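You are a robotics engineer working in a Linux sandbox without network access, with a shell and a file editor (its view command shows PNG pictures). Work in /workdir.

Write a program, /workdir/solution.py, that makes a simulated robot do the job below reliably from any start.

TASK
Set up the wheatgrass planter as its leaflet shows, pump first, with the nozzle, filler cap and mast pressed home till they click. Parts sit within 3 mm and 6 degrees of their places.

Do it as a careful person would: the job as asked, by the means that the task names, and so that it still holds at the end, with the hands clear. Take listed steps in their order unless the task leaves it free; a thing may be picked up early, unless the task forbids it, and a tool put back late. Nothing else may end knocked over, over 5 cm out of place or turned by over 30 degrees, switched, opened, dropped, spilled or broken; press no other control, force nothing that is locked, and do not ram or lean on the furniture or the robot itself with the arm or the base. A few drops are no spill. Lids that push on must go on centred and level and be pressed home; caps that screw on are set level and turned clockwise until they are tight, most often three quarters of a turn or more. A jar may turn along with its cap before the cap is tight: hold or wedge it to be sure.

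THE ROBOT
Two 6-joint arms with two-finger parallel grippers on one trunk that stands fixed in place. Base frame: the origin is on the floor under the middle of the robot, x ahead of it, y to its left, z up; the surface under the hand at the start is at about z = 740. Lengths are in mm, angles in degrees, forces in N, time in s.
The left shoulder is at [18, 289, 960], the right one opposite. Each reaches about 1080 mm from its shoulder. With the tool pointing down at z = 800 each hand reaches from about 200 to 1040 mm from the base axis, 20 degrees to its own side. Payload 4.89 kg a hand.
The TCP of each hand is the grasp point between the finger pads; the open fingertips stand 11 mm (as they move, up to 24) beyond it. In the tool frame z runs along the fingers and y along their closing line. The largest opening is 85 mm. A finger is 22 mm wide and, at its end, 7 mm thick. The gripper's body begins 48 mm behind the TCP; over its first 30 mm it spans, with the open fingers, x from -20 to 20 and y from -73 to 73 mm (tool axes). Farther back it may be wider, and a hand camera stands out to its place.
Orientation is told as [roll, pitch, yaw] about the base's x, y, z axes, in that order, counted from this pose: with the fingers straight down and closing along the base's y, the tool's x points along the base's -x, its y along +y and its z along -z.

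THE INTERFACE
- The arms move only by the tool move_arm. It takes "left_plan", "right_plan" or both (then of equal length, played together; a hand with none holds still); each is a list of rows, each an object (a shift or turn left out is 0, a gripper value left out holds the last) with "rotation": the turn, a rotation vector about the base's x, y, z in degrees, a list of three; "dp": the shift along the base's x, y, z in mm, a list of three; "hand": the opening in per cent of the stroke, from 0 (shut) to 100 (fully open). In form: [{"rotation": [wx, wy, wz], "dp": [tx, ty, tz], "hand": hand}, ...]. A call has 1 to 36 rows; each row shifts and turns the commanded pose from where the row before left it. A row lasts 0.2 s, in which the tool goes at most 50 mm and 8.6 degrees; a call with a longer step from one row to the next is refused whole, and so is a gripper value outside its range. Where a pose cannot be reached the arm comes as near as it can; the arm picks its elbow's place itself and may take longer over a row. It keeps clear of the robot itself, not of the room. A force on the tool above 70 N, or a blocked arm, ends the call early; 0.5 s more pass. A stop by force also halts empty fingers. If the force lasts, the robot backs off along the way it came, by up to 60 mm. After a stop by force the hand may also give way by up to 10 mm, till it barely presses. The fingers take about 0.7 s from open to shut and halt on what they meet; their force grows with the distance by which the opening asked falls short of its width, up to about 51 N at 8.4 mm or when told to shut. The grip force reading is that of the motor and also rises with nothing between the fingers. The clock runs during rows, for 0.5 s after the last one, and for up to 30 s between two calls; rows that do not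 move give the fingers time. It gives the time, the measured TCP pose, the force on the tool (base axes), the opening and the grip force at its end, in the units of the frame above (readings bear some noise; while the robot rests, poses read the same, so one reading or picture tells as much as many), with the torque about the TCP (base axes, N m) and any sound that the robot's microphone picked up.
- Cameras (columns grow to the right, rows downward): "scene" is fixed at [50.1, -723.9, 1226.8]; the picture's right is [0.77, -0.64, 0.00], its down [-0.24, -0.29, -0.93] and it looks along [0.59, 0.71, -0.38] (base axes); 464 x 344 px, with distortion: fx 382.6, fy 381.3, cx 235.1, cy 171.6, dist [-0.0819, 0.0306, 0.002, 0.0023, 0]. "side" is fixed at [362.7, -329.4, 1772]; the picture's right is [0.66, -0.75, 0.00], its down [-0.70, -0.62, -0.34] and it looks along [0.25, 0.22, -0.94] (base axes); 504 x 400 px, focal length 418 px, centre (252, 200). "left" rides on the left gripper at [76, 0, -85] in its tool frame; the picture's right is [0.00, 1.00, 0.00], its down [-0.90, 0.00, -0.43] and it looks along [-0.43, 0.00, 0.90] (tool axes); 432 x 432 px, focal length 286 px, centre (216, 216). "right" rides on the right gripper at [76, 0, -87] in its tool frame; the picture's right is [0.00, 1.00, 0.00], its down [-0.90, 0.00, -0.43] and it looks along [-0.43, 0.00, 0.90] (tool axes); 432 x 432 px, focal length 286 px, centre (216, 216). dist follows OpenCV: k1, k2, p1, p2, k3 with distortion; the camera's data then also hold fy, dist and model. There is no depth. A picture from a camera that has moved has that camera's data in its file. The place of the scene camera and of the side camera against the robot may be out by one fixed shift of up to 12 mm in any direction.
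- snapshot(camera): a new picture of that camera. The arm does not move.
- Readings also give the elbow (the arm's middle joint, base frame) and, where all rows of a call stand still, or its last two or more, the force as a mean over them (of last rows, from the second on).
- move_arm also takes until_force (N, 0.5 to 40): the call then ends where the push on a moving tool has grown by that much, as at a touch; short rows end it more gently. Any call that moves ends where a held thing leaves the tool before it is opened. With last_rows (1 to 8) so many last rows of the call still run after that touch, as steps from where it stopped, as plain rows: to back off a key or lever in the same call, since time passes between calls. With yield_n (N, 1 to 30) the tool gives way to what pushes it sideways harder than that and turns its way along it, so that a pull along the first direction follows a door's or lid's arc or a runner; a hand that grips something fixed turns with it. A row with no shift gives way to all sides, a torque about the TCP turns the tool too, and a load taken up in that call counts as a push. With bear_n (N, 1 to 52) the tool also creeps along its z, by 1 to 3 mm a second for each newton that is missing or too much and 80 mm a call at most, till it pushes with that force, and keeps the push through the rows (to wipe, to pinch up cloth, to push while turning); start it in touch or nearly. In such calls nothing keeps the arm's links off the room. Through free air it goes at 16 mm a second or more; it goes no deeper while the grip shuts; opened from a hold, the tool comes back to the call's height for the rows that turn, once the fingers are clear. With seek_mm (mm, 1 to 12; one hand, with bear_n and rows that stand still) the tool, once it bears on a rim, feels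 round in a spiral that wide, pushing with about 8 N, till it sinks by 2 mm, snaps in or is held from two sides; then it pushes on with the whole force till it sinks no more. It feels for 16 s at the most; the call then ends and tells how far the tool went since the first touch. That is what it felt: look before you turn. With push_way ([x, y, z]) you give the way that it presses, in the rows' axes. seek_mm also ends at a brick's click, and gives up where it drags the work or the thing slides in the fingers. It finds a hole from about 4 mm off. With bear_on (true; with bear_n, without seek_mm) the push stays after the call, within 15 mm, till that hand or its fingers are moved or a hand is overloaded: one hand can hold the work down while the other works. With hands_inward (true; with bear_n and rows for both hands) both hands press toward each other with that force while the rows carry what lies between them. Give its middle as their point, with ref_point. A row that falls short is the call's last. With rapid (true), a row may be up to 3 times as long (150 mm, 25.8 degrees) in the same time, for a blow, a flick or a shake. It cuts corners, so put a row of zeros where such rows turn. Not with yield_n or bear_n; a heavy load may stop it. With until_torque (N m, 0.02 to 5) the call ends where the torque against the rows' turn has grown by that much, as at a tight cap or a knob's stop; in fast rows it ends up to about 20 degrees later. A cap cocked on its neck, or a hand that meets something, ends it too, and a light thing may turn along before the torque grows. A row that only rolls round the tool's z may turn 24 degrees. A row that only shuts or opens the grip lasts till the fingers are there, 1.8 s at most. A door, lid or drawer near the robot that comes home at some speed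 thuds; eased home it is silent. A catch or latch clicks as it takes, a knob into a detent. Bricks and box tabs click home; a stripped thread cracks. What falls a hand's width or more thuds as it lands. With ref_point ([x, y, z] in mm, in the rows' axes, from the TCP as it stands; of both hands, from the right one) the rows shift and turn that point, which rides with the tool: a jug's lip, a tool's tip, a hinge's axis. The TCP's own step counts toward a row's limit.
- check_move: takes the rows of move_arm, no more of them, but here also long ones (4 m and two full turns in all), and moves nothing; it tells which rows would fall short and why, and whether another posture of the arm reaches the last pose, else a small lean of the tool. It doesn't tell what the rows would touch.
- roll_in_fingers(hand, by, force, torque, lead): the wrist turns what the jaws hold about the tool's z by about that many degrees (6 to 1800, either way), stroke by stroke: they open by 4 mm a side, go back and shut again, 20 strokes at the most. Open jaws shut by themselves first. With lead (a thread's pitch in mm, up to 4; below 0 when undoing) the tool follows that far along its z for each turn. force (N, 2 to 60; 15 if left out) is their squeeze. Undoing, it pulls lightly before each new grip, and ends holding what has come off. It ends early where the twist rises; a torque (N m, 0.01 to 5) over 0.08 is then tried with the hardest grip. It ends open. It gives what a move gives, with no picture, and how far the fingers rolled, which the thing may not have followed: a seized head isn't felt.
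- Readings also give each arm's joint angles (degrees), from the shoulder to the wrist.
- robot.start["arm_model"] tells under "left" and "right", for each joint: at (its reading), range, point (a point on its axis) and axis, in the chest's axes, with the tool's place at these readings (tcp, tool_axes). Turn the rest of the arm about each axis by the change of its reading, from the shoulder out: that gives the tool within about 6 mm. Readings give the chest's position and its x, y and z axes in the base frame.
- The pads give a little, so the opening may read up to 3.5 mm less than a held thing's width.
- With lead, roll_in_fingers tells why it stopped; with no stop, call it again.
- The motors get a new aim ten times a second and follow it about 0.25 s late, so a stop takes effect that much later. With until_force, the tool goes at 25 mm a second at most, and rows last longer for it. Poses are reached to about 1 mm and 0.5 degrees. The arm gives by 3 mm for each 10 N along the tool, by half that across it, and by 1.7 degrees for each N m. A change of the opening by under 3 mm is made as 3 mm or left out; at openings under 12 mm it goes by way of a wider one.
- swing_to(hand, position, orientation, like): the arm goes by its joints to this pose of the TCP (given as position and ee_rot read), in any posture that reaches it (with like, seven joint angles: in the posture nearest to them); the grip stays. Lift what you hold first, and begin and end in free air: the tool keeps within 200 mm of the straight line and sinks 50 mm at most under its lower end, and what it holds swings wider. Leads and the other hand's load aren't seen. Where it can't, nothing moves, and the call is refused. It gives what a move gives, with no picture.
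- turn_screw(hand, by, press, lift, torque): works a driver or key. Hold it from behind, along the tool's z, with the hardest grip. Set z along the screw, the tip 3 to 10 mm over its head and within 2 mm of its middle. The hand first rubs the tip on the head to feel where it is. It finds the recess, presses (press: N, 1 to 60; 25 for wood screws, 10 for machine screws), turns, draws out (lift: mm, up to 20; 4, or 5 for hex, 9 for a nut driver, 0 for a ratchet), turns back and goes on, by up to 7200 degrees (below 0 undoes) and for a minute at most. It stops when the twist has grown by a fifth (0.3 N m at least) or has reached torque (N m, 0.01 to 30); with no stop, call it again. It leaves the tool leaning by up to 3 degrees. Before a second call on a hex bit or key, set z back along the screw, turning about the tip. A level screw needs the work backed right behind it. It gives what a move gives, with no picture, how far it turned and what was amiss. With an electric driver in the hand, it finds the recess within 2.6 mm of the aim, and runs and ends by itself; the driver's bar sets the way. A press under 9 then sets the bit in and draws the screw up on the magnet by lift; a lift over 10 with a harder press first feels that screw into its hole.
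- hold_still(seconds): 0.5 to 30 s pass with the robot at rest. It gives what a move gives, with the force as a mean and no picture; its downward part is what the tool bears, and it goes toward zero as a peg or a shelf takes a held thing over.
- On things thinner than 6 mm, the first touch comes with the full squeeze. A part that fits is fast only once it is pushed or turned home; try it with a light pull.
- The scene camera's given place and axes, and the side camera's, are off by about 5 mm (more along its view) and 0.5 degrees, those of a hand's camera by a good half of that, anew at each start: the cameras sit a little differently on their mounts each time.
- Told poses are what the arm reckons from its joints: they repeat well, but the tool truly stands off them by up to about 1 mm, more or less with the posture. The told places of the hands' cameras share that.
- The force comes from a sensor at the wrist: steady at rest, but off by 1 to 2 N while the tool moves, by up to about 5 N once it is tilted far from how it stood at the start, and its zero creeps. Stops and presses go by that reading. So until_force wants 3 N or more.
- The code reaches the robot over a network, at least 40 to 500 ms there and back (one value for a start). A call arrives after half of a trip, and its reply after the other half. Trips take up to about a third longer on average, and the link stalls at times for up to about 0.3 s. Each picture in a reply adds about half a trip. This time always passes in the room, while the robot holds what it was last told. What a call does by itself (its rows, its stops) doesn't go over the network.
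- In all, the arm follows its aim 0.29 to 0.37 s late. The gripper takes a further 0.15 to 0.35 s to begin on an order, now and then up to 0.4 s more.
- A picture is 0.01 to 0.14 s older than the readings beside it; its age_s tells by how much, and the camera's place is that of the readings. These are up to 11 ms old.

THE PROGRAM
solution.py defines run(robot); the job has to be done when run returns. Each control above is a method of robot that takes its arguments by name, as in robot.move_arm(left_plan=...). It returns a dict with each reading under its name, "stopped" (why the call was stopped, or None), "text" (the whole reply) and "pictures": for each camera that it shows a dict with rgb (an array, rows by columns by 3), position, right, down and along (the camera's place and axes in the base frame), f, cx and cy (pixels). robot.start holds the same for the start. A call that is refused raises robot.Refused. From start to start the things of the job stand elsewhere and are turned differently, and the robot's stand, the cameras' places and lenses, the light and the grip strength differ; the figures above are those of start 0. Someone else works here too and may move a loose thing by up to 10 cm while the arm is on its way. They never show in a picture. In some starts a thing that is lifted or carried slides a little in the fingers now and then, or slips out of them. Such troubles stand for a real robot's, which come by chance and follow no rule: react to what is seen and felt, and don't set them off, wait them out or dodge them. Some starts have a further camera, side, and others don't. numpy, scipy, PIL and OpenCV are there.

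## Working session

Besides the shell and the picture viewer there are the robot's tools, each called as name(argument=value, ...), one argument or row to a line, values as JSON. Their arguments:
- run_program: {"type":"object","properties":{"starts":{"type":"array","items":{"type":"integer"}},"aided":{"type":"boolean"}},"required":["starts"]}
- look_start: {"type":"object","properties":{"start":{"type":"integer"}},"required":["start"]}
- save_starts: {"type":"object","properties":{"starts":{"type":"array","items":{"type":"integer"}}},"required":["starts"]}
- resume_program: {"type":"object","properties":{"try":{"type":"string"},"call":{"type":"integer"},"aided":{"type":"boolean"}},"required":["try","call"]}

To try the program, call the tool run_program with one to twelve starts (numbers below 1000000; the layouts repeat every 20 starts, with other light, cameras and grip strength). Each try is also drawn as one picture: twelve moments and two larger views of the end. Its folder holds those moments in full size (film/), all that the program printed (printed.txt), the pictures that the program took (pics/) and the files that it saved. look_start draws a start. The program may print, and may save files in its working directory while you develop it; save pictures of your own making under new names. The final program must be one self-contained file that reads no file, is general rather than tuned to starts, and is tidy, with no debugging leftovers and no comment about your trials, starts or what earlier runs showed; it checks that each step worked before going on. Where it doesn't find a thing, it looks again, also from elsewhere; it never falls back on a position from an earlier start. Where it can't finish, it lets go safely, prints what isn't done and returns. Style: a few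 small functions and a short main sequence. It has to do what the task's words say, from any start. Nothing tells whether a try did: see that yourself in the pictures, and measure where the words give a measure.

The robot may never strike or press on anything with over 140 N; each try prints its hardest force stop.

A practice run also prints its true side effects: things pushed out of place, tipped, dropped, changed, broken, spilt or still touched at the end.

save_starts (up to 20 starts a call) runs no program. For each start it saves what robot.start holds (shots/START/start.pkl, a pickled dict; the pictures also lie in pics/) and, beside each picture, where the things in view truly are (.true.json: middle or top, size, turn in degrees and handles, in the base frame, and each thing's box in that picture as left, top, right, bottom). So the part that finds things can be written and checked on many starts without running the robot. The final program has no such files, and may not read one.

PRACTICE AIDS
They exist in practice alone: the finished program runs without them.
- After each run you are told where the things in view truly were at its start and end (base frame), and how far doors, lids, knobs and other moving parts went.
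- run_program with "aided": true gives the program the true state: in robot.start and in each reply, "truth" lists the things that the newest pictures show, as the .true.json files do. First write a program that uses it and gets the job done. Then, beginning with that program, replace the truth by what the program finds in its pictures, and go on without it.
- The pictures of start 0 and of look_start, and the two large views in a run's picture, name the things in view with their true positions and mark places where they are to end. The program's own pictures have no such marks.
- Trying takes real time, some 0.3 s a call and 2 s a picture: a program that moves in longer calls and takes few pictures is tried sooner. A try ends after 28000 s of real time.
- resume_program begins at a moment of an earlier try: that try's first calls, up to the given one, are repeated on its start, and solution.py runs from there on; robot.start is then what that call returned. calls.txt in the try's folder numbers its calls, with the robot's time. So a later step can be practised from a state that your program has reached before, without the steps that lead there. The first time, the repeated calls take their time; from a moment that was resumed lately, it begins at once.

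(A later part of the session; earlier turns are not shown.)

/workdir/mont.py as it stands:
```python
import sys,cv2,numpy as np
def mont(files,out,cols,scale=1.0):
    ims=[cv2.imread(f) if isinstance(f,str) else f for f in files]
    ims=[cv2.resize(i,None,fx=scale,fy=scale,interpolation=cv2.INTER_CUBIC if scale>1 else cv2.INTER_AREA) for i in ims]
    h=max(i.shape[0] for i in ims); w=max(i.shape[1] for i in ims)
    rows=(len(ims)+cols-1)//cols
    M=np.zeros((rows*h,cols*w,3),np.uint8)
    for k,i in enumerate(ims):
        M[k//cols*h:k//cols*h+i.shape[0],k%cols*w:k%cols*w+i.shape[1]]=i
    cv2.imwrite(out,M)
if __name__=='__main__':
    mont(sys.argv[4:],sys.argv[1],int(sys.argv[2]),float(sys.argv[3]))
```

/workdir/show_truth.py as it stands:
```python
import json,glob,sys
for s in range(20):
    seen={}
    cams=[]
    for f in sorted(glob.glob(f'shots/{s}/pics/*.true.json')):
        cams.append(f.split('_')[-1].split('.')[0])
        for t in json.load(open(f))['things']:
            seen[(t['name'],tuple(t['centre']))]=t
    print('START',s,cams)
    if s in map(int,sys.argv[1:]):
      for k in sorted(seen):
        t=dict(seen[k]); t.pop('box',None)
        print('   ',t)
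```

View /workdir/v/a.png

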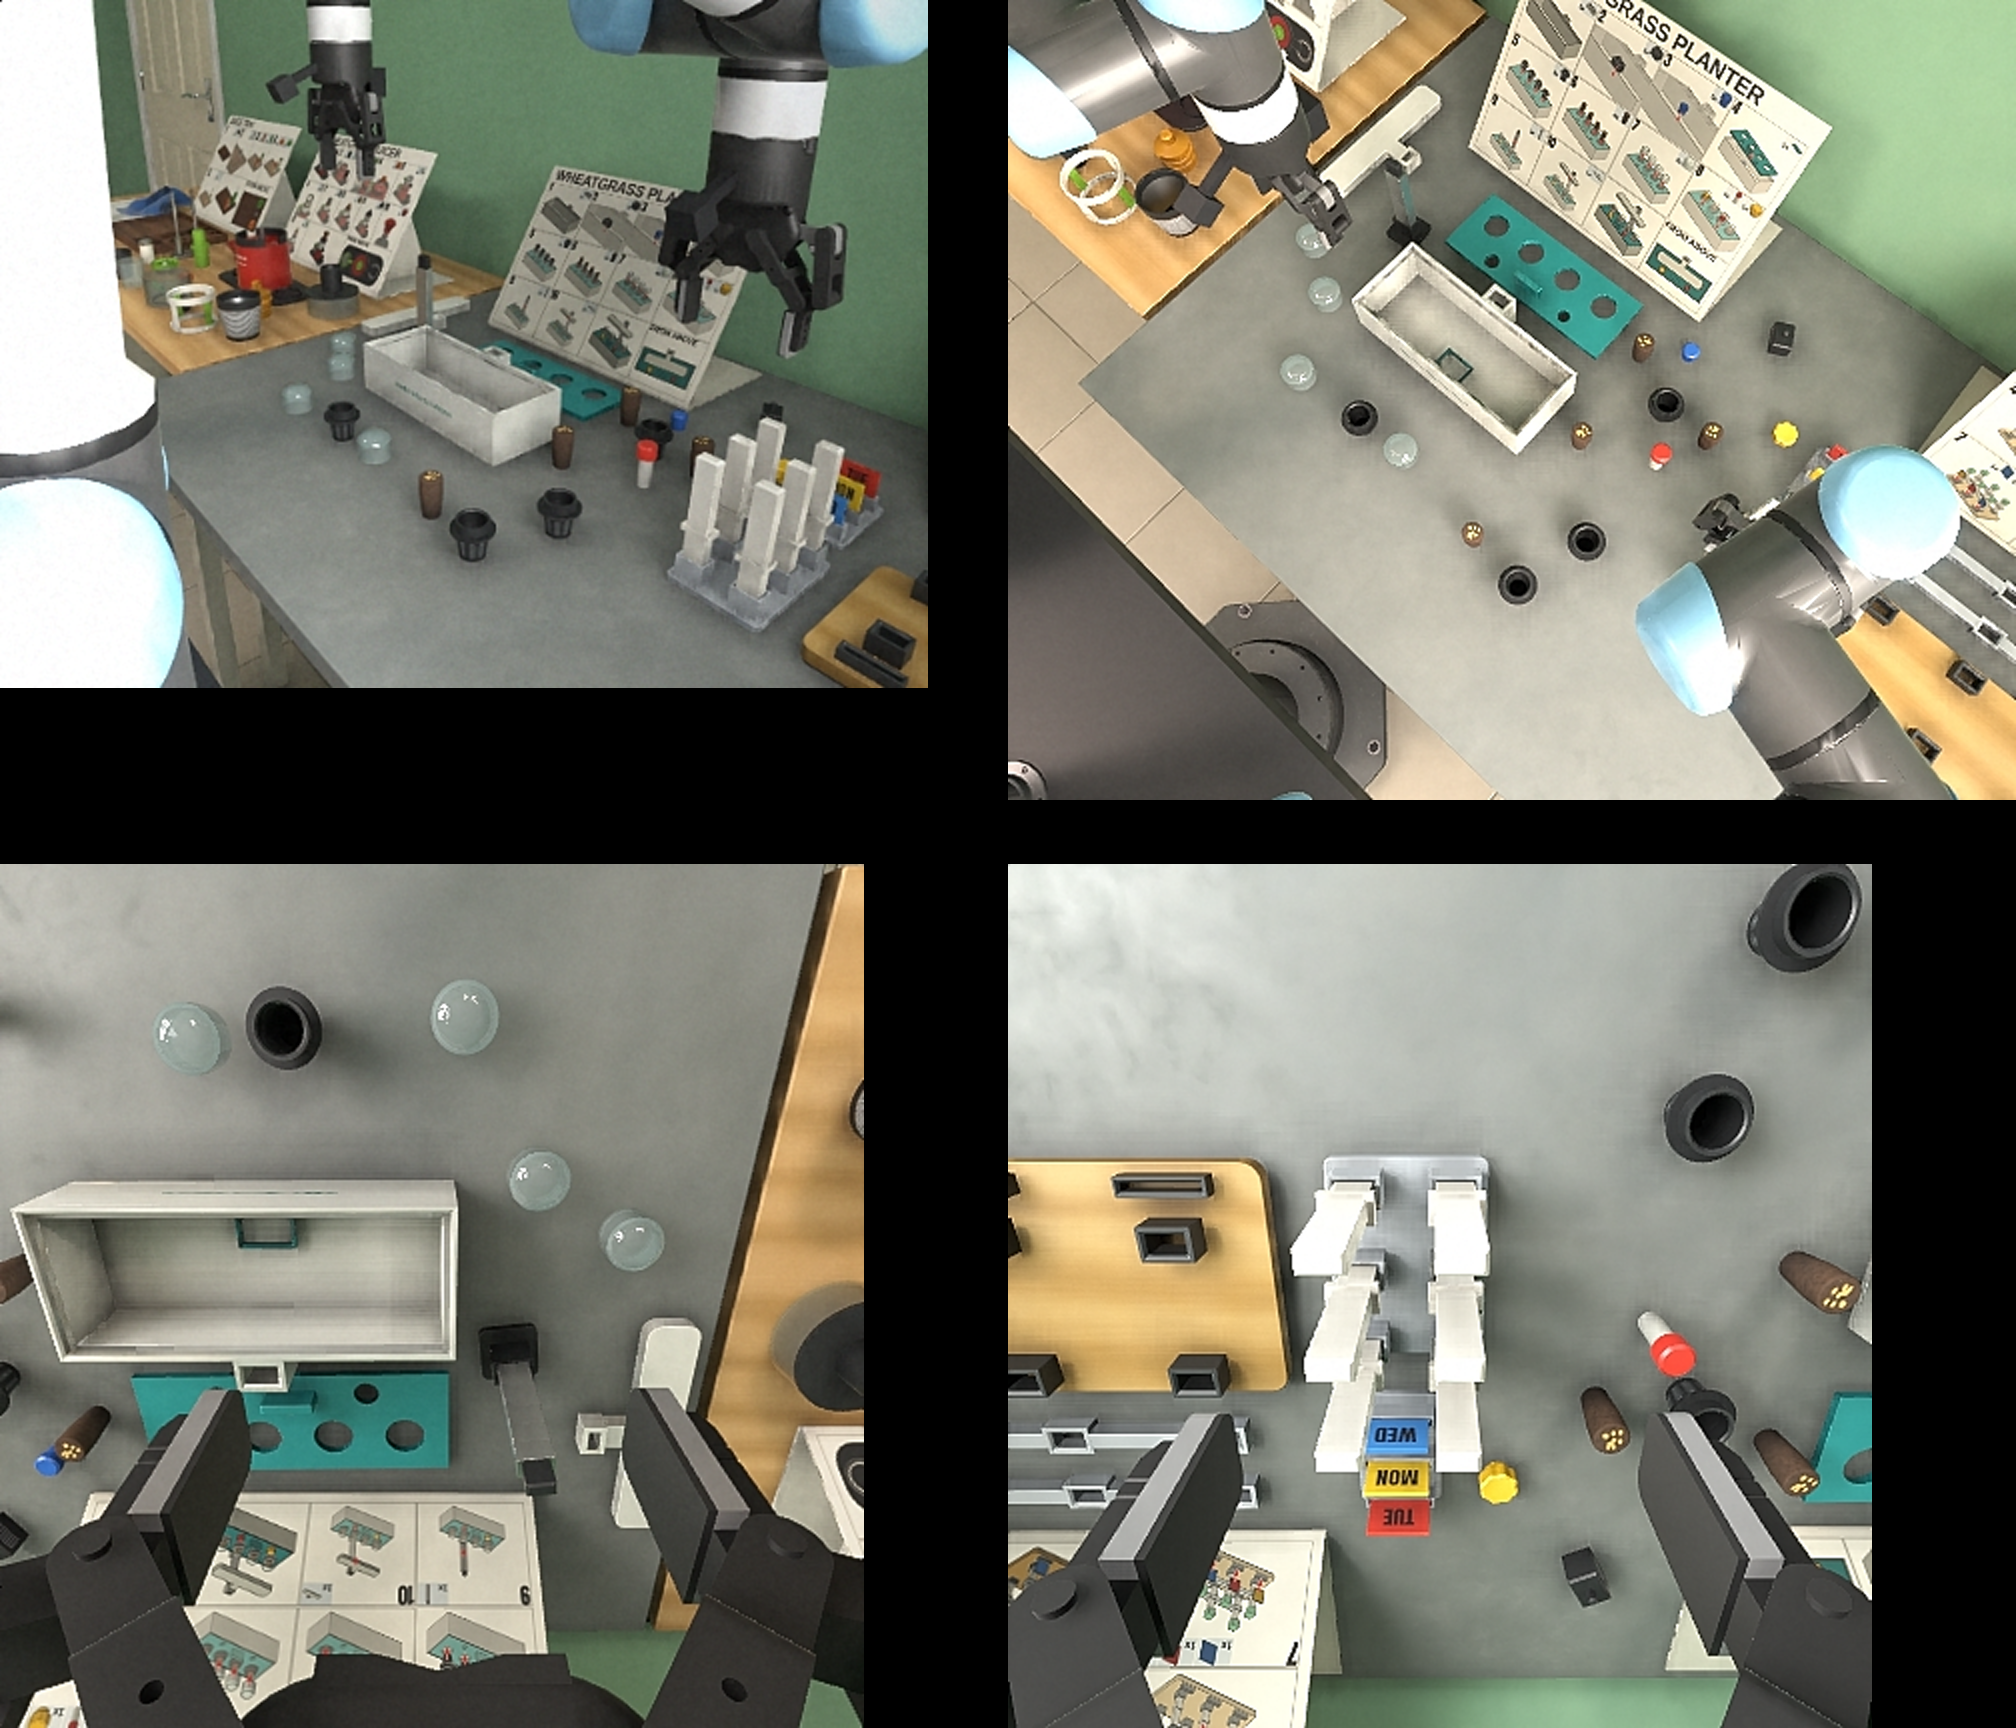

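View /workdir/v/b.png

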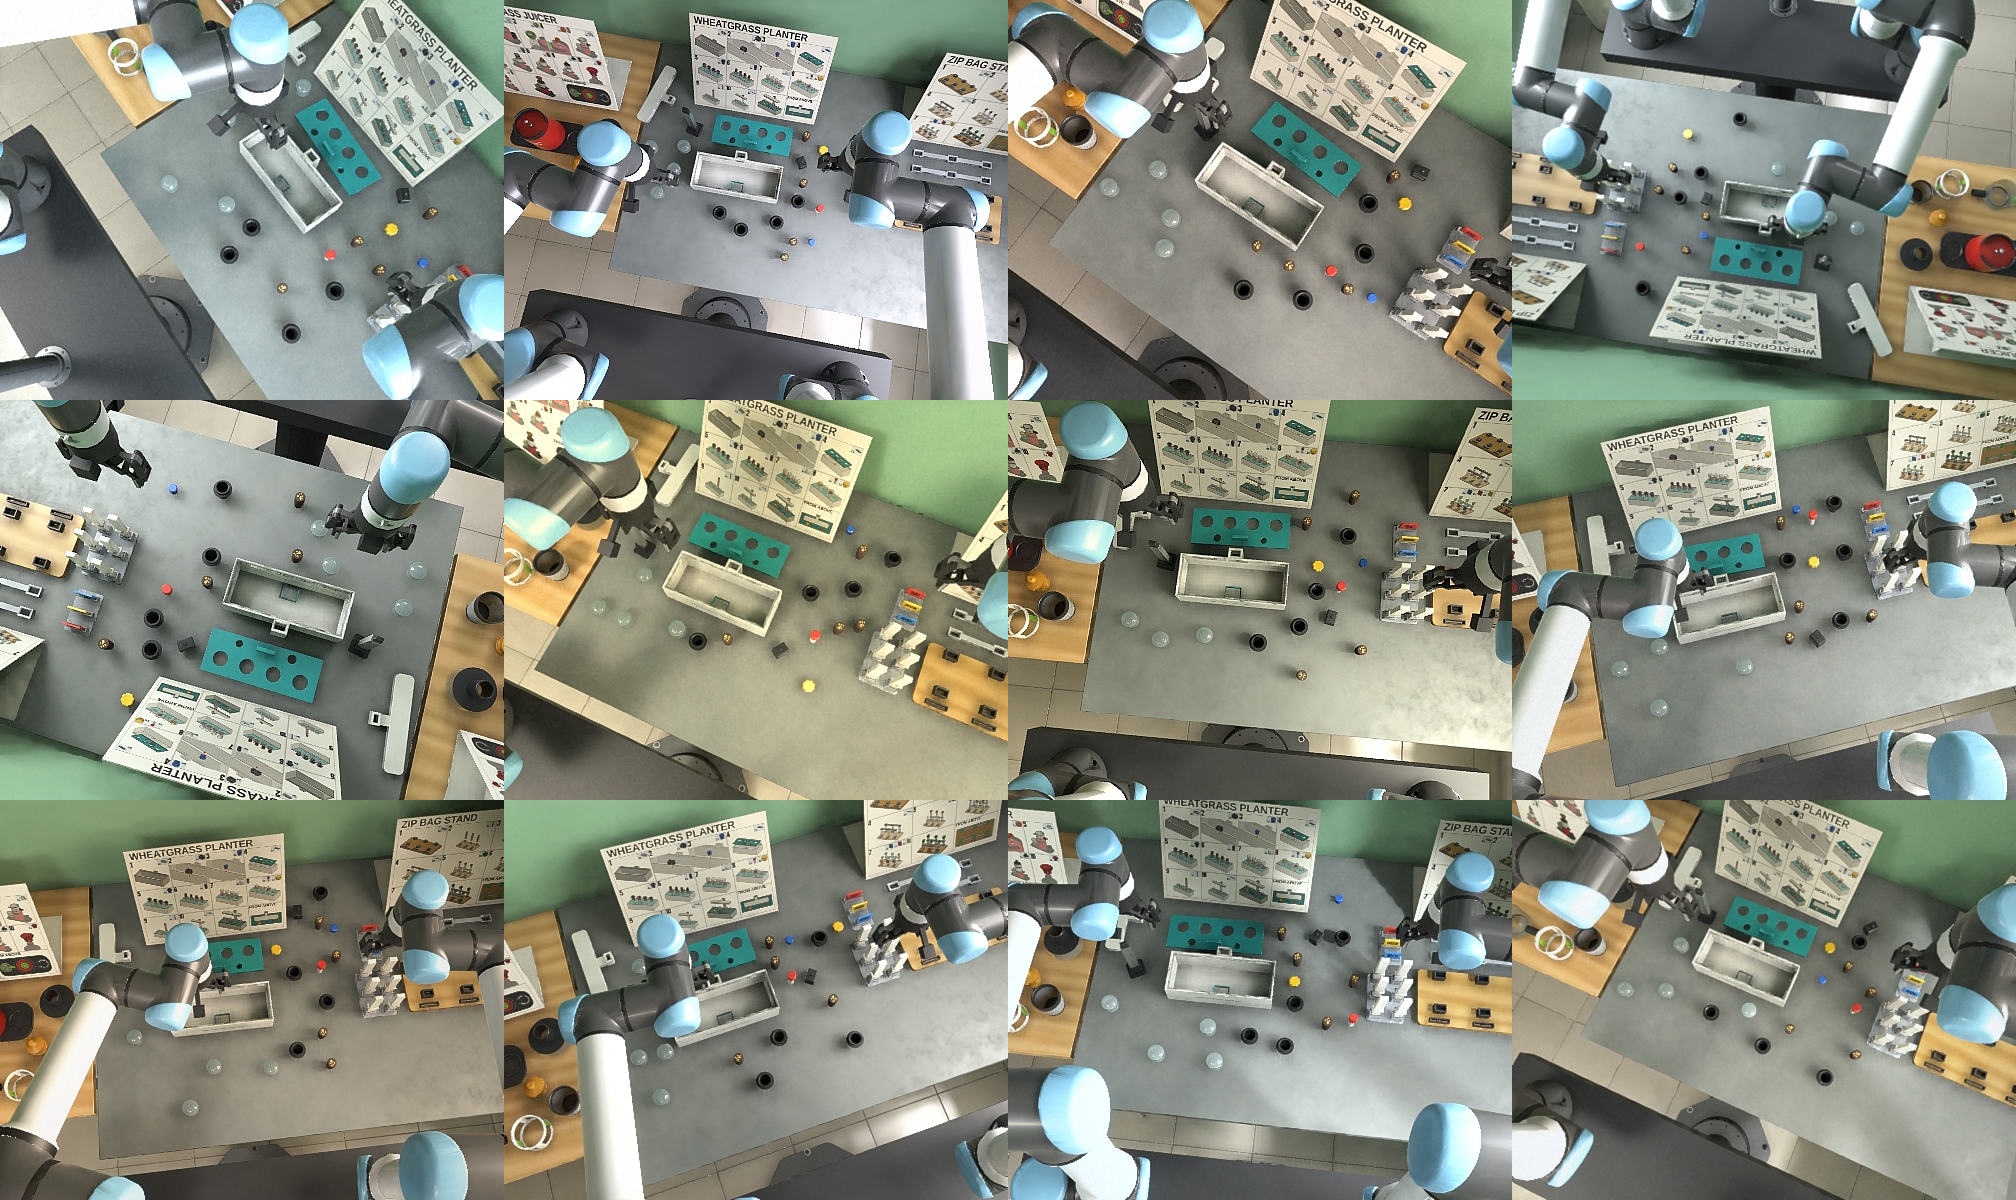

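```bash
cd /workdir; python3 show_truth.py $(seq 0 19) | grep -o "'name': '[a-z ]*'" | sort | uniq -c; python3 show_truth.py $(seq 0 19) | grep -E "hood|deck|pump|float" | cut -c1-130
cat > solution.py <<'E'
import numpy as np
from scipy.spatial.transform import Rotation as Rot

def rot(rpy):
    return Rot.from_euler('xyz', rpy, degrees=True)

class Bot:
    def __init__(s, robot):
        s.r = robot; s.last = robot.start
    def go(s, h, p, rpy=(0,0,0), hand=None, **kw):
        p0 = np.array(s.last[h+'_position']); r0 = rot(s.last[h+'_ee_rot'])
        d = np.array(p)-p0; w = (rot(rpy)*r0.inv()).as_rotvec(degrees=True)
        n = int(max(np.linalg.norm(d)/40, np.linalg.norm(w)/8))+1
        rows = [dict(dp=list(d/n), rotation=list(w/n)) for _ in range(n)]
        if hand is not None: rows[0]['hand'] = hand
        s.last = s.r.move_arm(**{h+'_plan': rows}, **kw)
        print(h, p, rpy, '->', s.last[h+'_position'], s.last[h+'_ee_rot'], s.last['stopped'], list(s.last['pictures']), s.last['time'])
        return s.last

def run(robot):
    b = Bot(robot)
    print(robot.start.get('truth'))
    b.go('left', [650, 80, 1000], (0, -45, 0))
    print(b.last['text'])
    r = robot.snapshot(camera='left'); print(r['text'], r.keys())
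    for z in (960, 890):
        for y in (130, 30, -70):
            b.go('left', [780, y, z], (0, -40, 0))
            robot.snapshot(camera='left')
    b.go('left', [600, 200, 1050], (0, 0, 0))
E
```

```text
     80 'name': 'black net pot'
     20 'name': 'black water pump'
     80 'name': 'brown seed pod'
     80 'name': 'clear dome'
     20 'name': 'red level float'
     20 'name': 'teal planter deck'
     20 'name': 'white lamp hood'
    {'name': 'black water pump', 'centre': [916.0, -299.0, 759.0], 'size': [36.0, 26.0, 38.0], 'yaw': 27.0, 'tilt': 0, 'foot_top_z
    {'name': 'red level float', 'centre': [677.0, -279.0, 767.0], 'size': [23.0, 23.0, 54.0], 'yaw': -80.0, 'tilt': 0, 'foot_top_z
    {'name': 'teal planter deck', 'centre': [785.0, 3.0, 755.0], 'size': [270.0, 102.0, 30.0], 'yaw': -89.0, 'tilt': 0, 'foot_top_
    {'name': 'white lamp hood', 'centre': [794.0, 298.0, 750.0], 'size': [220.0, 87.0, 21.0], 'yaw': -180.0, 'tilt': 0, 'foot_top_
    {'name': 'black water pump', 'centre': [838.0, -163.0, 759.0], 'size': [36.0, 26.0, 38.0], 'yaw': -121.0, 'tilt': 0, 'foot_top
    {'name': 'red level float', 'centre': [581.0, -173.0, 767.0], 'size': [23.0, 23.0, 54.0], 'yaw': 53.0, 'tilt': 0, 'foot_top_z'
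    {'name': 'teal planter deck', 'centre': [791.0, 48.0, 755.0], 'size': [270.0, 102.0, 30.0], 'yaw': -96.0, 'tilt': 0, 'foot_top
    {'name': 'white lamp hood', 'centre': [870.0, 350.0, 750.0], 'size': [220.0, 87.0, 21.0], 'yaw': -180.0, 'tilt': 0, 'foot_top_
    {'name': 'black water pump', 'centre': [720.0, -200.0, 759.0], 'size': [36.0, 26.0, 38.0], 'yaw': -148.0, 'tilt': 0, 'foot_top
    {'name': 'red level float', 'centre': [573.0, -279.0, 767.0], 'size': [23.0, 23.0, 54.0], 'yaw': -60.0, 'tilt': 0, 'foot_top_z
    {'name': 'teal planter deck', 'centre': [789.0, -19.0, 755.0], 'size': [270.0, 102.0, 30.0], 'yaw': -91.0, 'tilt': 0, 'foot_to
    {'name': 'white lamp hood', 'centre': [870.0, 314.0, 750.0], 'size': [220.0, 87.0, 21.0], 'yaw': 164.0, 'tilt': 0, 'foot_top_z
    {'name': 'black water pump', 'centre': [894.0, -188.0, 759.0], 'size': [36.0, 26.0, 38.0], 'yaw': -82.0, 'tilt': 0, 'foot_top_
    {'name': 'red level float', 'centre': [571.0, -130.0, 767.0], 'size': [23.0, 23.0, 54.0], 'yaw': 143.0, 'tilt': 0, 'foot_top_z
    {'name': 'teal planter deck', 'centre': [796.0, 75.0, 755.0], 'size': [270.0, 102.0, 30.0], 'yaw': -95.0, 'tilt': 0, 'foot_top
    {'name': 'white lamp hood', 'centre': [805.0, 397.0, 750.0], 'size': [220.0, 87.0, 21.0], 'yaw': -180.0, 'tilt': 0, 'foot_top_
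    {'name': 'black water pump', 'centre': [572.0, -144.0, 759.0], 'size': [36.0, 26.0, 38.0], 'yaw': -13.0, 'tilt': 0, 'foot_top_
    {'name': 'red level float', 'centre': [749.0, -309.0, 767.0], 'size': [23.0, 23.0, 54.0], 'yaw': -3.0, 'tilt': 0, 'foot_top_z'
    {'name': 'teal planter deck', 'centre': [737.0, 38.0, 755.0], 'size': [270.0, 102.0, 30.0], 'yaw': -91.0, 'tilt': 0, 'foot_top
    {'name': 'white lamp hood', 'centre': [870.0, 375.0, 750.0], 'size': [220.0, 87.0, 21.0], 'yaw': -147.0, 'tilt': 0, 'foot_top_
    {'name': 'black water pump', 'centre': [788.0, -97.0, 759.0], 'size': [36.0, 26.0, 38.0], 'yaw': 125.0, 'tilt': 0, 'foot_top_z
    {'name': 'red level float', 'centre': [682.0, -174.0, 767.0], 'size': [23.0, 23.0, 54.0], 'yaw': -162.0, 'tilt': 0, 'foot_top_
    {'name': 'teal planter deck', 'centre': [782.0, 84.0, 755.0], 'size': [270.0, 102.0, 30.0], 'yaw': -90.0, 'tilt': 0, 'foot_top
    {'name': 'white lamp hood', 'centre': [821.0, 396.0, 750.0], 'size': [220.0, 87.0, 21.0], 'yaw': -174.0, 'tilt': 0, 'foot_top_
    {'name': 'black water pump', 'centre': [500.0, -143.0, 759.0], 'size': [36.0, 26.0, 38.0], 'yaw': -35.0, 'tilt': 0, 'foot_top_
    {'name': 'red level float', 'centre': [563.0, -208.0, 767.0], 'size': [23.0, 23.0, 54.0], 'yaw': 162.0, 'tilt': 0, 'foot_top_z
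    {'name': 'teal planter deck', 'centre': [734.0, 77.0, 755.0], 'size': [270.0, 102.0, 30.0], 'yaw': -91.0, 'tilt': 0, 'foot_top
    {'name': 'white lamp hood', 'centre': [872.0, 350.0, 750.0], 'size': [220.0, 87.0, 21.0], 'yaw': -3.0, 'tilt': 0, 'foot_top_z'
    {'name': 'black water pump', 'centre': [508.0, -164.0, 759.0], 'size': [36.0, 26.0, 38.0], 'yaw': -11.0, 'tilt': 0, 'foot_top_
    {'name': 'red level float', 'centre': [588.0, -180.0, 767.0], 'size': [23.0, 23.0, 54.0], 'yaw': -98.0, 'tilt': 0, 'foot_top_z
    {'name': 'teal planter deck', 'centre': [735.0, 97.0, 755.0], 'size': [270.0, 102.0, 30.0], 'yaw': -88.0, 'tilt': 0, 'foot_top
    {'name': 'white lamp hood', 'centre': [755.0, 397.0, 750.0], 'size': [220.0, 87.0, 21.0], 'yaw': -180.0, 'tilt': 0, 'foot_top_
    {'name': 'black water pump', 'centre': [446.0, -208.0, 759.0], 'size': [36.0, 26.0, 38.0], 'yaw': 22.0, 'tilt': 0, 'foot_top_z
    {'name': 'red level float', 'centre': [779.0, -285.0, 767.0], 'size': [23.0, 23.0, 54.0], 'yaw': 12.0, 'tilt': 0, 'foot_top_z'
    {'name': 'teal planter deck', 'centre': [733.0, 7.0, 755.0], 'size': [270.0, 102.0, 30.0], 'yaw': -92.0, 'tilt': 0, 'foot_top_
    {'name': 'white lamp hood', 'centre': [825.0, 284.0, 750.0], 'size': [220.0, 87.0, 21.0], 'yaw': 179.0, 'tilt': 0, 'foot_top_z
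    {'name': 'black water pump', 'centre': [859.0, -207.0, 759.0], 'size': [36.0, 26.0, 38.0], 'yaw': -3.0, 'tilt': 0, 'foot_top_z
    {'name': 'red level float', 'centre': [670.0, -247.0, 767.0], 'size': [23.0, 23.0, 54.0], 'yaw': -37.0, 'tilt': 0, 'foot_top_z
    {'name': 'teal planter deck', 'centre': [740.0, 50.0, 755.0], 'size': [270.0, 102.0, 30.0], 'yaw': -90.0, 'tilt': 0, 'foot_top
    {'name': 'white lamp hood', 'centre': [776.0, 346.0, 750.0], 'size': [220.0, 87.0, 21.0], 'yaw': 180.0, 'tilt': 0, 'foot_top_z
    {'name': 'black water pump', 'centre': [639.0, -109.0, 759.0], 'size': [36.0, 26.0, 38.0], 'yaw': -38.0, 'tilt': 0, 'foot_top_
    {'name': 'red level float', 'centre': [648.0, -54.0, 767.0], 'size': [23.0, 23.0, 54.0], 'yaw': -146.0, 'tilt': 0, 'foot_top_z
    {'name': 'teal planter deck', 'centre': [790.0, 150.0, 755.0], 'size': [270.0, 102.0, 30.0], 'yaw': -90.0, 'tilt': 0, 'foot_to
    {'name': 'white lamp hood', 'centre': [870.0, 436.0, 750.0], 'size': [220.0, 87.0, 21.0], 'yaw': -176.0, 'tilt': 0, 'foot_top_
    {'name': 'black water pump', 'centre': [791.0, -96.0, 759.0], 'size': [36.0, 26.0, 38.0], 'yaw': -34.0, 'tilt': 0, 'foot_top_z
    {'name': 'red level float', 'centre': [549.0, -206.0, 767.0], 'size': [23.0, 23.0, 54.0], 'yaw': -137.0, 'tilt': 0, 'foot_top_
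    {'name': 'teal planter deck', 'centre': [775.0, 188.0, 755.0], 'size': [270.0, 102.0, 30.0], 'yaw': -89.0, 'tilt': 0, 'foot_to
    {'name': 'white lamp hood', 'centre': [805.0, 447.0, 750.0], 'size': [220.0, 87.0, 21.0], 'yaw': -180.0, 'tilt': 0, 'foot_top_
    {'name': 'black water pump', 'centre': [895.0, -187.0, 759.0], 'size': [36.0, 26.0, 38.0], 'yaw': -40.0, 'tilt': 0, 'foot_top_
    {'name': 'red level float', 'centre': [639.0, -228.0, 767.0], 'size': [23.0, 23.0, 54.0], 'yaw': 31.0, 'tilt': 0, 'foot_top_z'
    {'name': 'teal planter deck', 'centre': [784.0, 94.0, 755.0], 'size': [270.0, 102.0, 30.0], 'yaw': -89.0, 'tilt': 0, 'foot_top
    {'name': 'white lamp hood', 'centre': [818.0, 392.0, 750.0], 'size': [220.0, 87.0, 21.0], 'yaw': 179.0, 'tilt': 0, 'foot_top_z
    {'name': 'black water pump', 'centre': [707.0, -203.0, 759.0], 'size': [36.0, 26.0, 38.0], 'yaw': -112.0, 'tilt': 0, 'foot_top
    {'name': 'red level float', 'centre': [799.0, -170.0, 767.0], 'size': [23.0, 23.0, 54.0], 'yaw': 74.0, 'tilt': 0, 'foot_top_z'
    {'name': 'teal planter deck', 'centre': [799.0, 79.0, 755.0], 'size': [270.0, 102.0, 30.0], 'yaw': -93.0, 'tilt': 0, 'foot_top
    {'name': 'white lamp hood', 'centre': [887.0, 320.0, 750.0], 'size': [220.0, 87.0, 21.0], 'yaw': 179.0, 'tilt': 0, 'foot_top_z
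    {'name': 'black water pump', 'centre': [1008.0, -220.0, 759.0], 'size': [36.0, 26.0, 38.0], 'yaw': 53.0, 'tilt': 0, 'foot_top_
    {'name': 'red level float', 'centre': [695.0, -190.0, 767.0], 'size': [23.0, 23.0, 54.0], 'yaw': 90.0, 'tilt': 0, 'foot_top_z'
    {'name': 'teal planter deck', 'centre': [828.0, 105.0, 755.0], 'size': [270.0, 102.0, 30.0], 'yaw': -90.0, 'tilt': 0, 'foot_to
    {'name': 'white lamp hood', 'centre': [957.0, 377.0, 750.0], 'size': [220.0, 87.0, 21.0], 'yaw': 175.0, 'tilt': 0, 'foot_top_z
    {'name': 'black water pump', 'centre': [685.0, -183.0, 759.0], 'size': [36.0, 26.0, 38.0], 'yaw': 102.0, 'tilt': 0, 'foot_top_
    {'name': 'red level float', 'centre': [487.0, -169.0, 767.0], 'size': [23.0, 23.0, 54.0], 'yaw': -133.0, 'tilt': 0, 'foot_top_
    {'name': 'teal planter deck', 'centre': [801.0, 127.0, 755.0], 'size': [270.0, 102.0, 30.0], 'yaw': -83.0, 'tilt': 0, 'foot_to
    {'name': 'white lamp hood', 'centre': [817.0, 429.0, 750.0], 'size': [220.0, 87.0, 21.0], 'yaw': -180.0, 'tilt': 0, 'foot_top_
    {'name': 'black water pump', 'centre': [807.0, -278.0, 759.0], 'size': [36.0, 26.0, 38.0], 'yaw': 51.0, 'tilt': 0, 'foot_top_z
    {'name': 'red level float', 'centre': [620.0, -170.0, 767.0], 'size': [23.0, 23.0, 54.0], 'yaw': 47.0, 'tilt': 0, 'foot_top_z'
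    {'name': 'teal planter deck', 'centre': [745.0, 57.0, 755.0], 'size': [270.0, 102.0, 30.0], 'yaw': -87.0, 'tilt': 0, 'foot_top
    {'name': 'white lamp hood', 'centre': [760.0, 339.0, 750.0], 'size': [220.0, 87.0, 21.0], 'yaw': -180.0, 'tilt': 0, 'foot_top_
    {'name': 'black water pump', 'centre': [722.0, -172.0, 759.0], 'size': [36.0, 26.0, 38.0], 'yaw': 73.0, 'tilt': 0, 'foot_top_z
    {'name': 'red level float', 'centre': [381.0, -335.0, 767.0], 'size': [23.0, 23.0, 54.0], 'yaw': -165.0, 'tilt': 0, 'foot_top_
    {'name': 'teal planter deck', 'centre': [734.0, 66.0, 755.0], 'size': [270.0, 102.0, 30.0], 'yaw': -92.0, 'tilt': 0, 'foot_top
    {'name': 'white lamp hood', 'centre': [763.0, 344.0, 750.0], 'size': [220.0, 87.0, 21.0], 'yaw': -180.0, 'tilt': 0, 'foot_top_
    {'name': 'black water pump', 'centre': [715.0, -305.0, 759.0], 'size': [36.0, 26.0, 38.0], 'yaw': 160.0, 'tilt': 0, 'foot_top_
    {'name': 'red level float', 'centre': [653.0, -220.0, 767.0], 'size': [23.0, 23.0, 54.0], 'yaw': 119.0, 'tilt': 0, 'foot_top_z
    {'name': 'teal planter deck', 'centre': [747.0, -20.0, 755.0], 'size': [270.0, 102.0, 30.0], 'yaw': -87.0, 'tilt': 0, 'foot_to
    {'name': 'white lamp hood', 'centre': [776.0, 288.0, 750.0], 'size': [220.0, 87.0, 21.0], 'yaw': -179.0, 'tilt': 0, 'foot_top_
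    {'name': 'black water pump', 'centre': [881.0, -206.0, 759.0], 'size': [36.0, 26.0, 38.0], 'yaw': 36.0, 'tilt': 0, 'foot_top_z
    {'name': 'red level float', 'centre': [765.0, -186.0, 767.0], 'size': [23.0, 23.0, 54.0], 'yaw': 110.0, 'tilt': 0, 'foot_top_z
    {'name': 'teal planter deck', 'centre': [727.0, 50.0, 755.0], 'size': [270.0, 102.0, 30.0], 'yaw': -89.0, 'tilt': 0, 'foot_top
    {'name': 'white lamp hood', 'centre': [755.0, 347.0, 750.0], 'size': [220.0, 87.0, 21.0], 'yaw': -180.0, 'tilt': 0, 'foot_top_
```

run_program(
  starts=[0],
  aided=true,
)

```text
start 0: the program ran to its end; ended at 15 s after 15 calls; force stops 0; side effects: none; picture: runs/002_start0/film.png
truly, at the start (base frame, mm): black water pump middle [916.0, -299.0, 759.0], turned 27.0 degrees; teal planter deck middle [785.0, 3.0, 755.0], turned -89.0 degrees; black net pot middle [468.0, 34.0, 761.0], turned 0.0 degrees; brown seed pod middle [779.0, -173.0, 764.0], turned -129.0 degrees; clear dome middle [474.0, -30.0, 757.0], turned -103.0 degrees; black net pot middle [445.0, -251.0, 761.0], turned 84.0 degrees; brown seed pod middle [453.0, -172.0, 764.0], turned 107.0 degrees; clear dome middle [611.0, 273.0, 757.0], turned -12.0 degrees; black net pot middle [537.0, -279.0, 761.0], turned -142.0 degrees; brown seed pod middle [634.0, -190.0, 764.0], turned 69.0 degrees; clear dome middle [462.0, 145.0, 757.0], turned 100.0 degrees; black net pot middle [736.0, -244.0, 761.0], turned 17.0 degrees; brown seed pod middle [740.0, -310.0, 764.0], turned -84.0 degrees; clear dome middle [565.0, 199.0, 757.0], turned -98.0 degrees; red level float middle [677.0, -279.0, 767.0], turned -80.0 degrees; white lamp hood middle [794.0, 298.0, 750.0], turned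 -180.0 degrees
truly, at the end (base frame, mm): black water pump middle [916.0, -299.0, 759.0], turned 27.0 degrees; teal planter deck middle [785.0, 3.0, 755.0], turned -89.0 degrees; black net pot middle [468.0, 34.0, 761.0], turned 0.0 degrees; brown seed pod middle [779.0, -173.0, 764.0], turned -129.0 degrees; clear dome middle [474.0, -30.0, 757.0], turned -103.0 degrees; black net pot middle [445.0, -251.0, 761.0], turned 84.0 degrees; brown seed pod middle [453.0, -172.0, 764.0], turned 107.0 degrees; clear dome middle [611.0, 273.0, 757.0], turned -12.0 degrees; black net pot middle [537.0, -279.0, 761.0], turned -142.0 degrees; brown seed pod middle [634.0, -190.0, 764.0], turned 69.0 degrees; clear dome middle [462.0, 145.0, 757.0], turned 100.0 degrees; black net pot middle [736.0, -244.0, 761.0], turned 17.0 degrees; brown seed pod middle [740.0, -310.0, 764.0], turned -84.0 degrees; clear dome middle [565.0, 199.0, 757.0], turned -98.0 degrees; red level float middle [677.0, -279.0, 767.0], turned -80.0 degrees; white lamp hood middle [794.0, 298.0, 750.0], turned -180.0 degrees
centre': [634.0, -190.0, 764.0], 'size': [26.0, 26.0, 49.0], 'yaw': 69.0, 'tilt': 0, 'foot_top_z': [740.0, 789.0]}, {'name': 'clear dome', 'centre': [462.0, 145.0, 757.0], 'size': [42.0, 42.0, 34.0], 'yaw': 100.0, 'tilt': 0, 'foot_top_z': [740.0, 774.0]}, {'name': 'black net pot', 'centre': [736.0, -244.0, 761.0], 'size': [46.0, 46.0, 43.0], 'yaw': 17.0, 'tilt': 0, 'foot_top_z': [740.0, 783.0]}, {'name': 'brown seed pod', 'centre': [740.0, -310.0, 764.0], 'size': [26.0, 26.0, 49.0], 'yaw': -84.0, 'tilt': 0, 'foot_top_z': [740.0, 789.0]}, {'name': 'clear dome', 'centre': [565.0, 199.0, 757.0], 'size': [42.0, 42.0, 34.0], 'yaw': -98.0, 'tilt': 0, 'foot_top_z': [740.0, 774.0]}, {'name':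 'red level float', 'centre': [677.0, -279.0, 767.0], 'size': [23.0, 23.0, 54.0], 'yaw': -80.0, 'tilt': 0, 'foot_top_z': [740.0, 794.0]}, {'name': 'white lamp hood', 'centre': [794.0, 298.0, 750.0], 'size': [220.0, 87.0, 21.0], 'yaw': -180.0, 'tilt': 0, 'foot_top_z': [740.0, 761.0]}]
left [650, 80, 1000] (0, -45, 0) -> [650.2, 80.0, 1000.1] [0.2, -44.9, -0.1] None [] 1.9
time: 1.9
left_position: [650.2, 80.0, 1000.1]
left_ee_rot: [0.2, -44.9, -0.1]
left_ft_force: [1.0, 2.0, 0.2]
left_ft_torque: [-0.26, 0.12, -0.17]
left_grip_width: 85.2
left_finger_force: 0.1
left_joint angles: [24.7, 20.6, 0.0, 109.6, 172.4, 107.3, 18.0]
left_elbow: [193.1, 351.1, 1358.1]
right_position: [570.9, -425.8, 1007.8]
right_ee_rot: [0.0, 0.2, 0.3]
right_ft_force: [0.2, 0.2, 0.1]
right_ft_torque: [-0.04, 0.04, 0.0]
right_grip_width: 85.2
right_finger_force: 0.1
right_joint angles: [-15.8, 3.4, 0.0, 106.6, 109.8, 90.1, -16.1]
right_elbow: [86.1, -420.0, 1383.9]
left joints allow a turn about the tool's z of: [190.0, -150.0]
chest position: [0.0, 0.0, 960.0]
chest axes: [[1.0, 0.0, 0.0], [0.0, 1.0, 0.0001], [0.0, -0.0001, 1.0]]
taken dict_keys(['stopped', 'text', 'taken', 'truth', 'pictures'])
left [780, 130, 960] (0, -40, 0) -> [779.6, 129.6, 959.8] [-0.1, -39.8, -0.3] None [] 3.7
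left [780, 30, 960] (0, -40, 0) -> [779.6, 29.8, 960.5] [0.2, -40.4, 0.2] None [] 5.2
left [780, -70, 960] (0, -40, 0) -> [780.1, -69.7, 959.9] [0.0, -40.1, -0.1] None [] 6.7
left [780, 130, 890] (0, -40, 0) -> [780.2, 130.1, 890.3] [-0.1, -40.0, 0.1] None [] 8.9
left [780, 30, 890] (0, -40, 0) -> [779.8, 29.7, 889.6] [0.2, -39.8, 0.2] None [] 10.5
left [780, -70, 890] (0, -40, 0) -> [780.1, -69.7, 890.0] [-0.1, -40.0, -0.1] None [] 12.1
left [600, 200, 1050] (0, 0, 0) -> [600.5, 200.4, 1049.4] [-0.5, 0.0, -0.2] None [] 15.1
```

```bash
cd /workdir; ls -R runs | head -60; cat runs/002_start0/calls.txt | cut -c1-200; python3 mont.py v/a.png 3 1.5 $(ls runs/002_start0/pics/*left.png | tail -6)
```

```text
runs:
002_start0

runs/002_start0:
calls.txt
film
film.png
pics
printed.txt
solution.py

runs/002_start0/film:
00_0s.png
01_0s.png
02_5s.png
03_5s.png
04_5s.png
05_5s.png
06_10s.png
07_10s.png
08_10s.png
09_10s.png
10_15s.png
11_15s.png

runs/002_start0/pics:
000_left.json
000_left.png
000_right.json
000_right.png
000_scene.json
000_scene.png
000_side.json
000_side.png
002_left.json
002_left.png
004_left.json
004_left.png
007_left.json
007_left.png
009_left.json
009_left.png
011_left.json
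011_left.png
014_left.json
014_left.png
016_left.json
016_left.png
1 1.9 s move_arm
2 2.0 s snapshot
3 3.7 s move_arm
4 3.8 s snapshot
5 5.2 s move_arm
6 5.3 s snapshot
7 6.7 s move_arm
8 6.8 s snapshot
9 8.9 s move_arm
10 9.0 s snapshot
11 10.5 s move_arm
12 10.6 s snapshot
13 12.1 s move_arm
14 12.2 s snapshot
15 15.1 s move_arm
```

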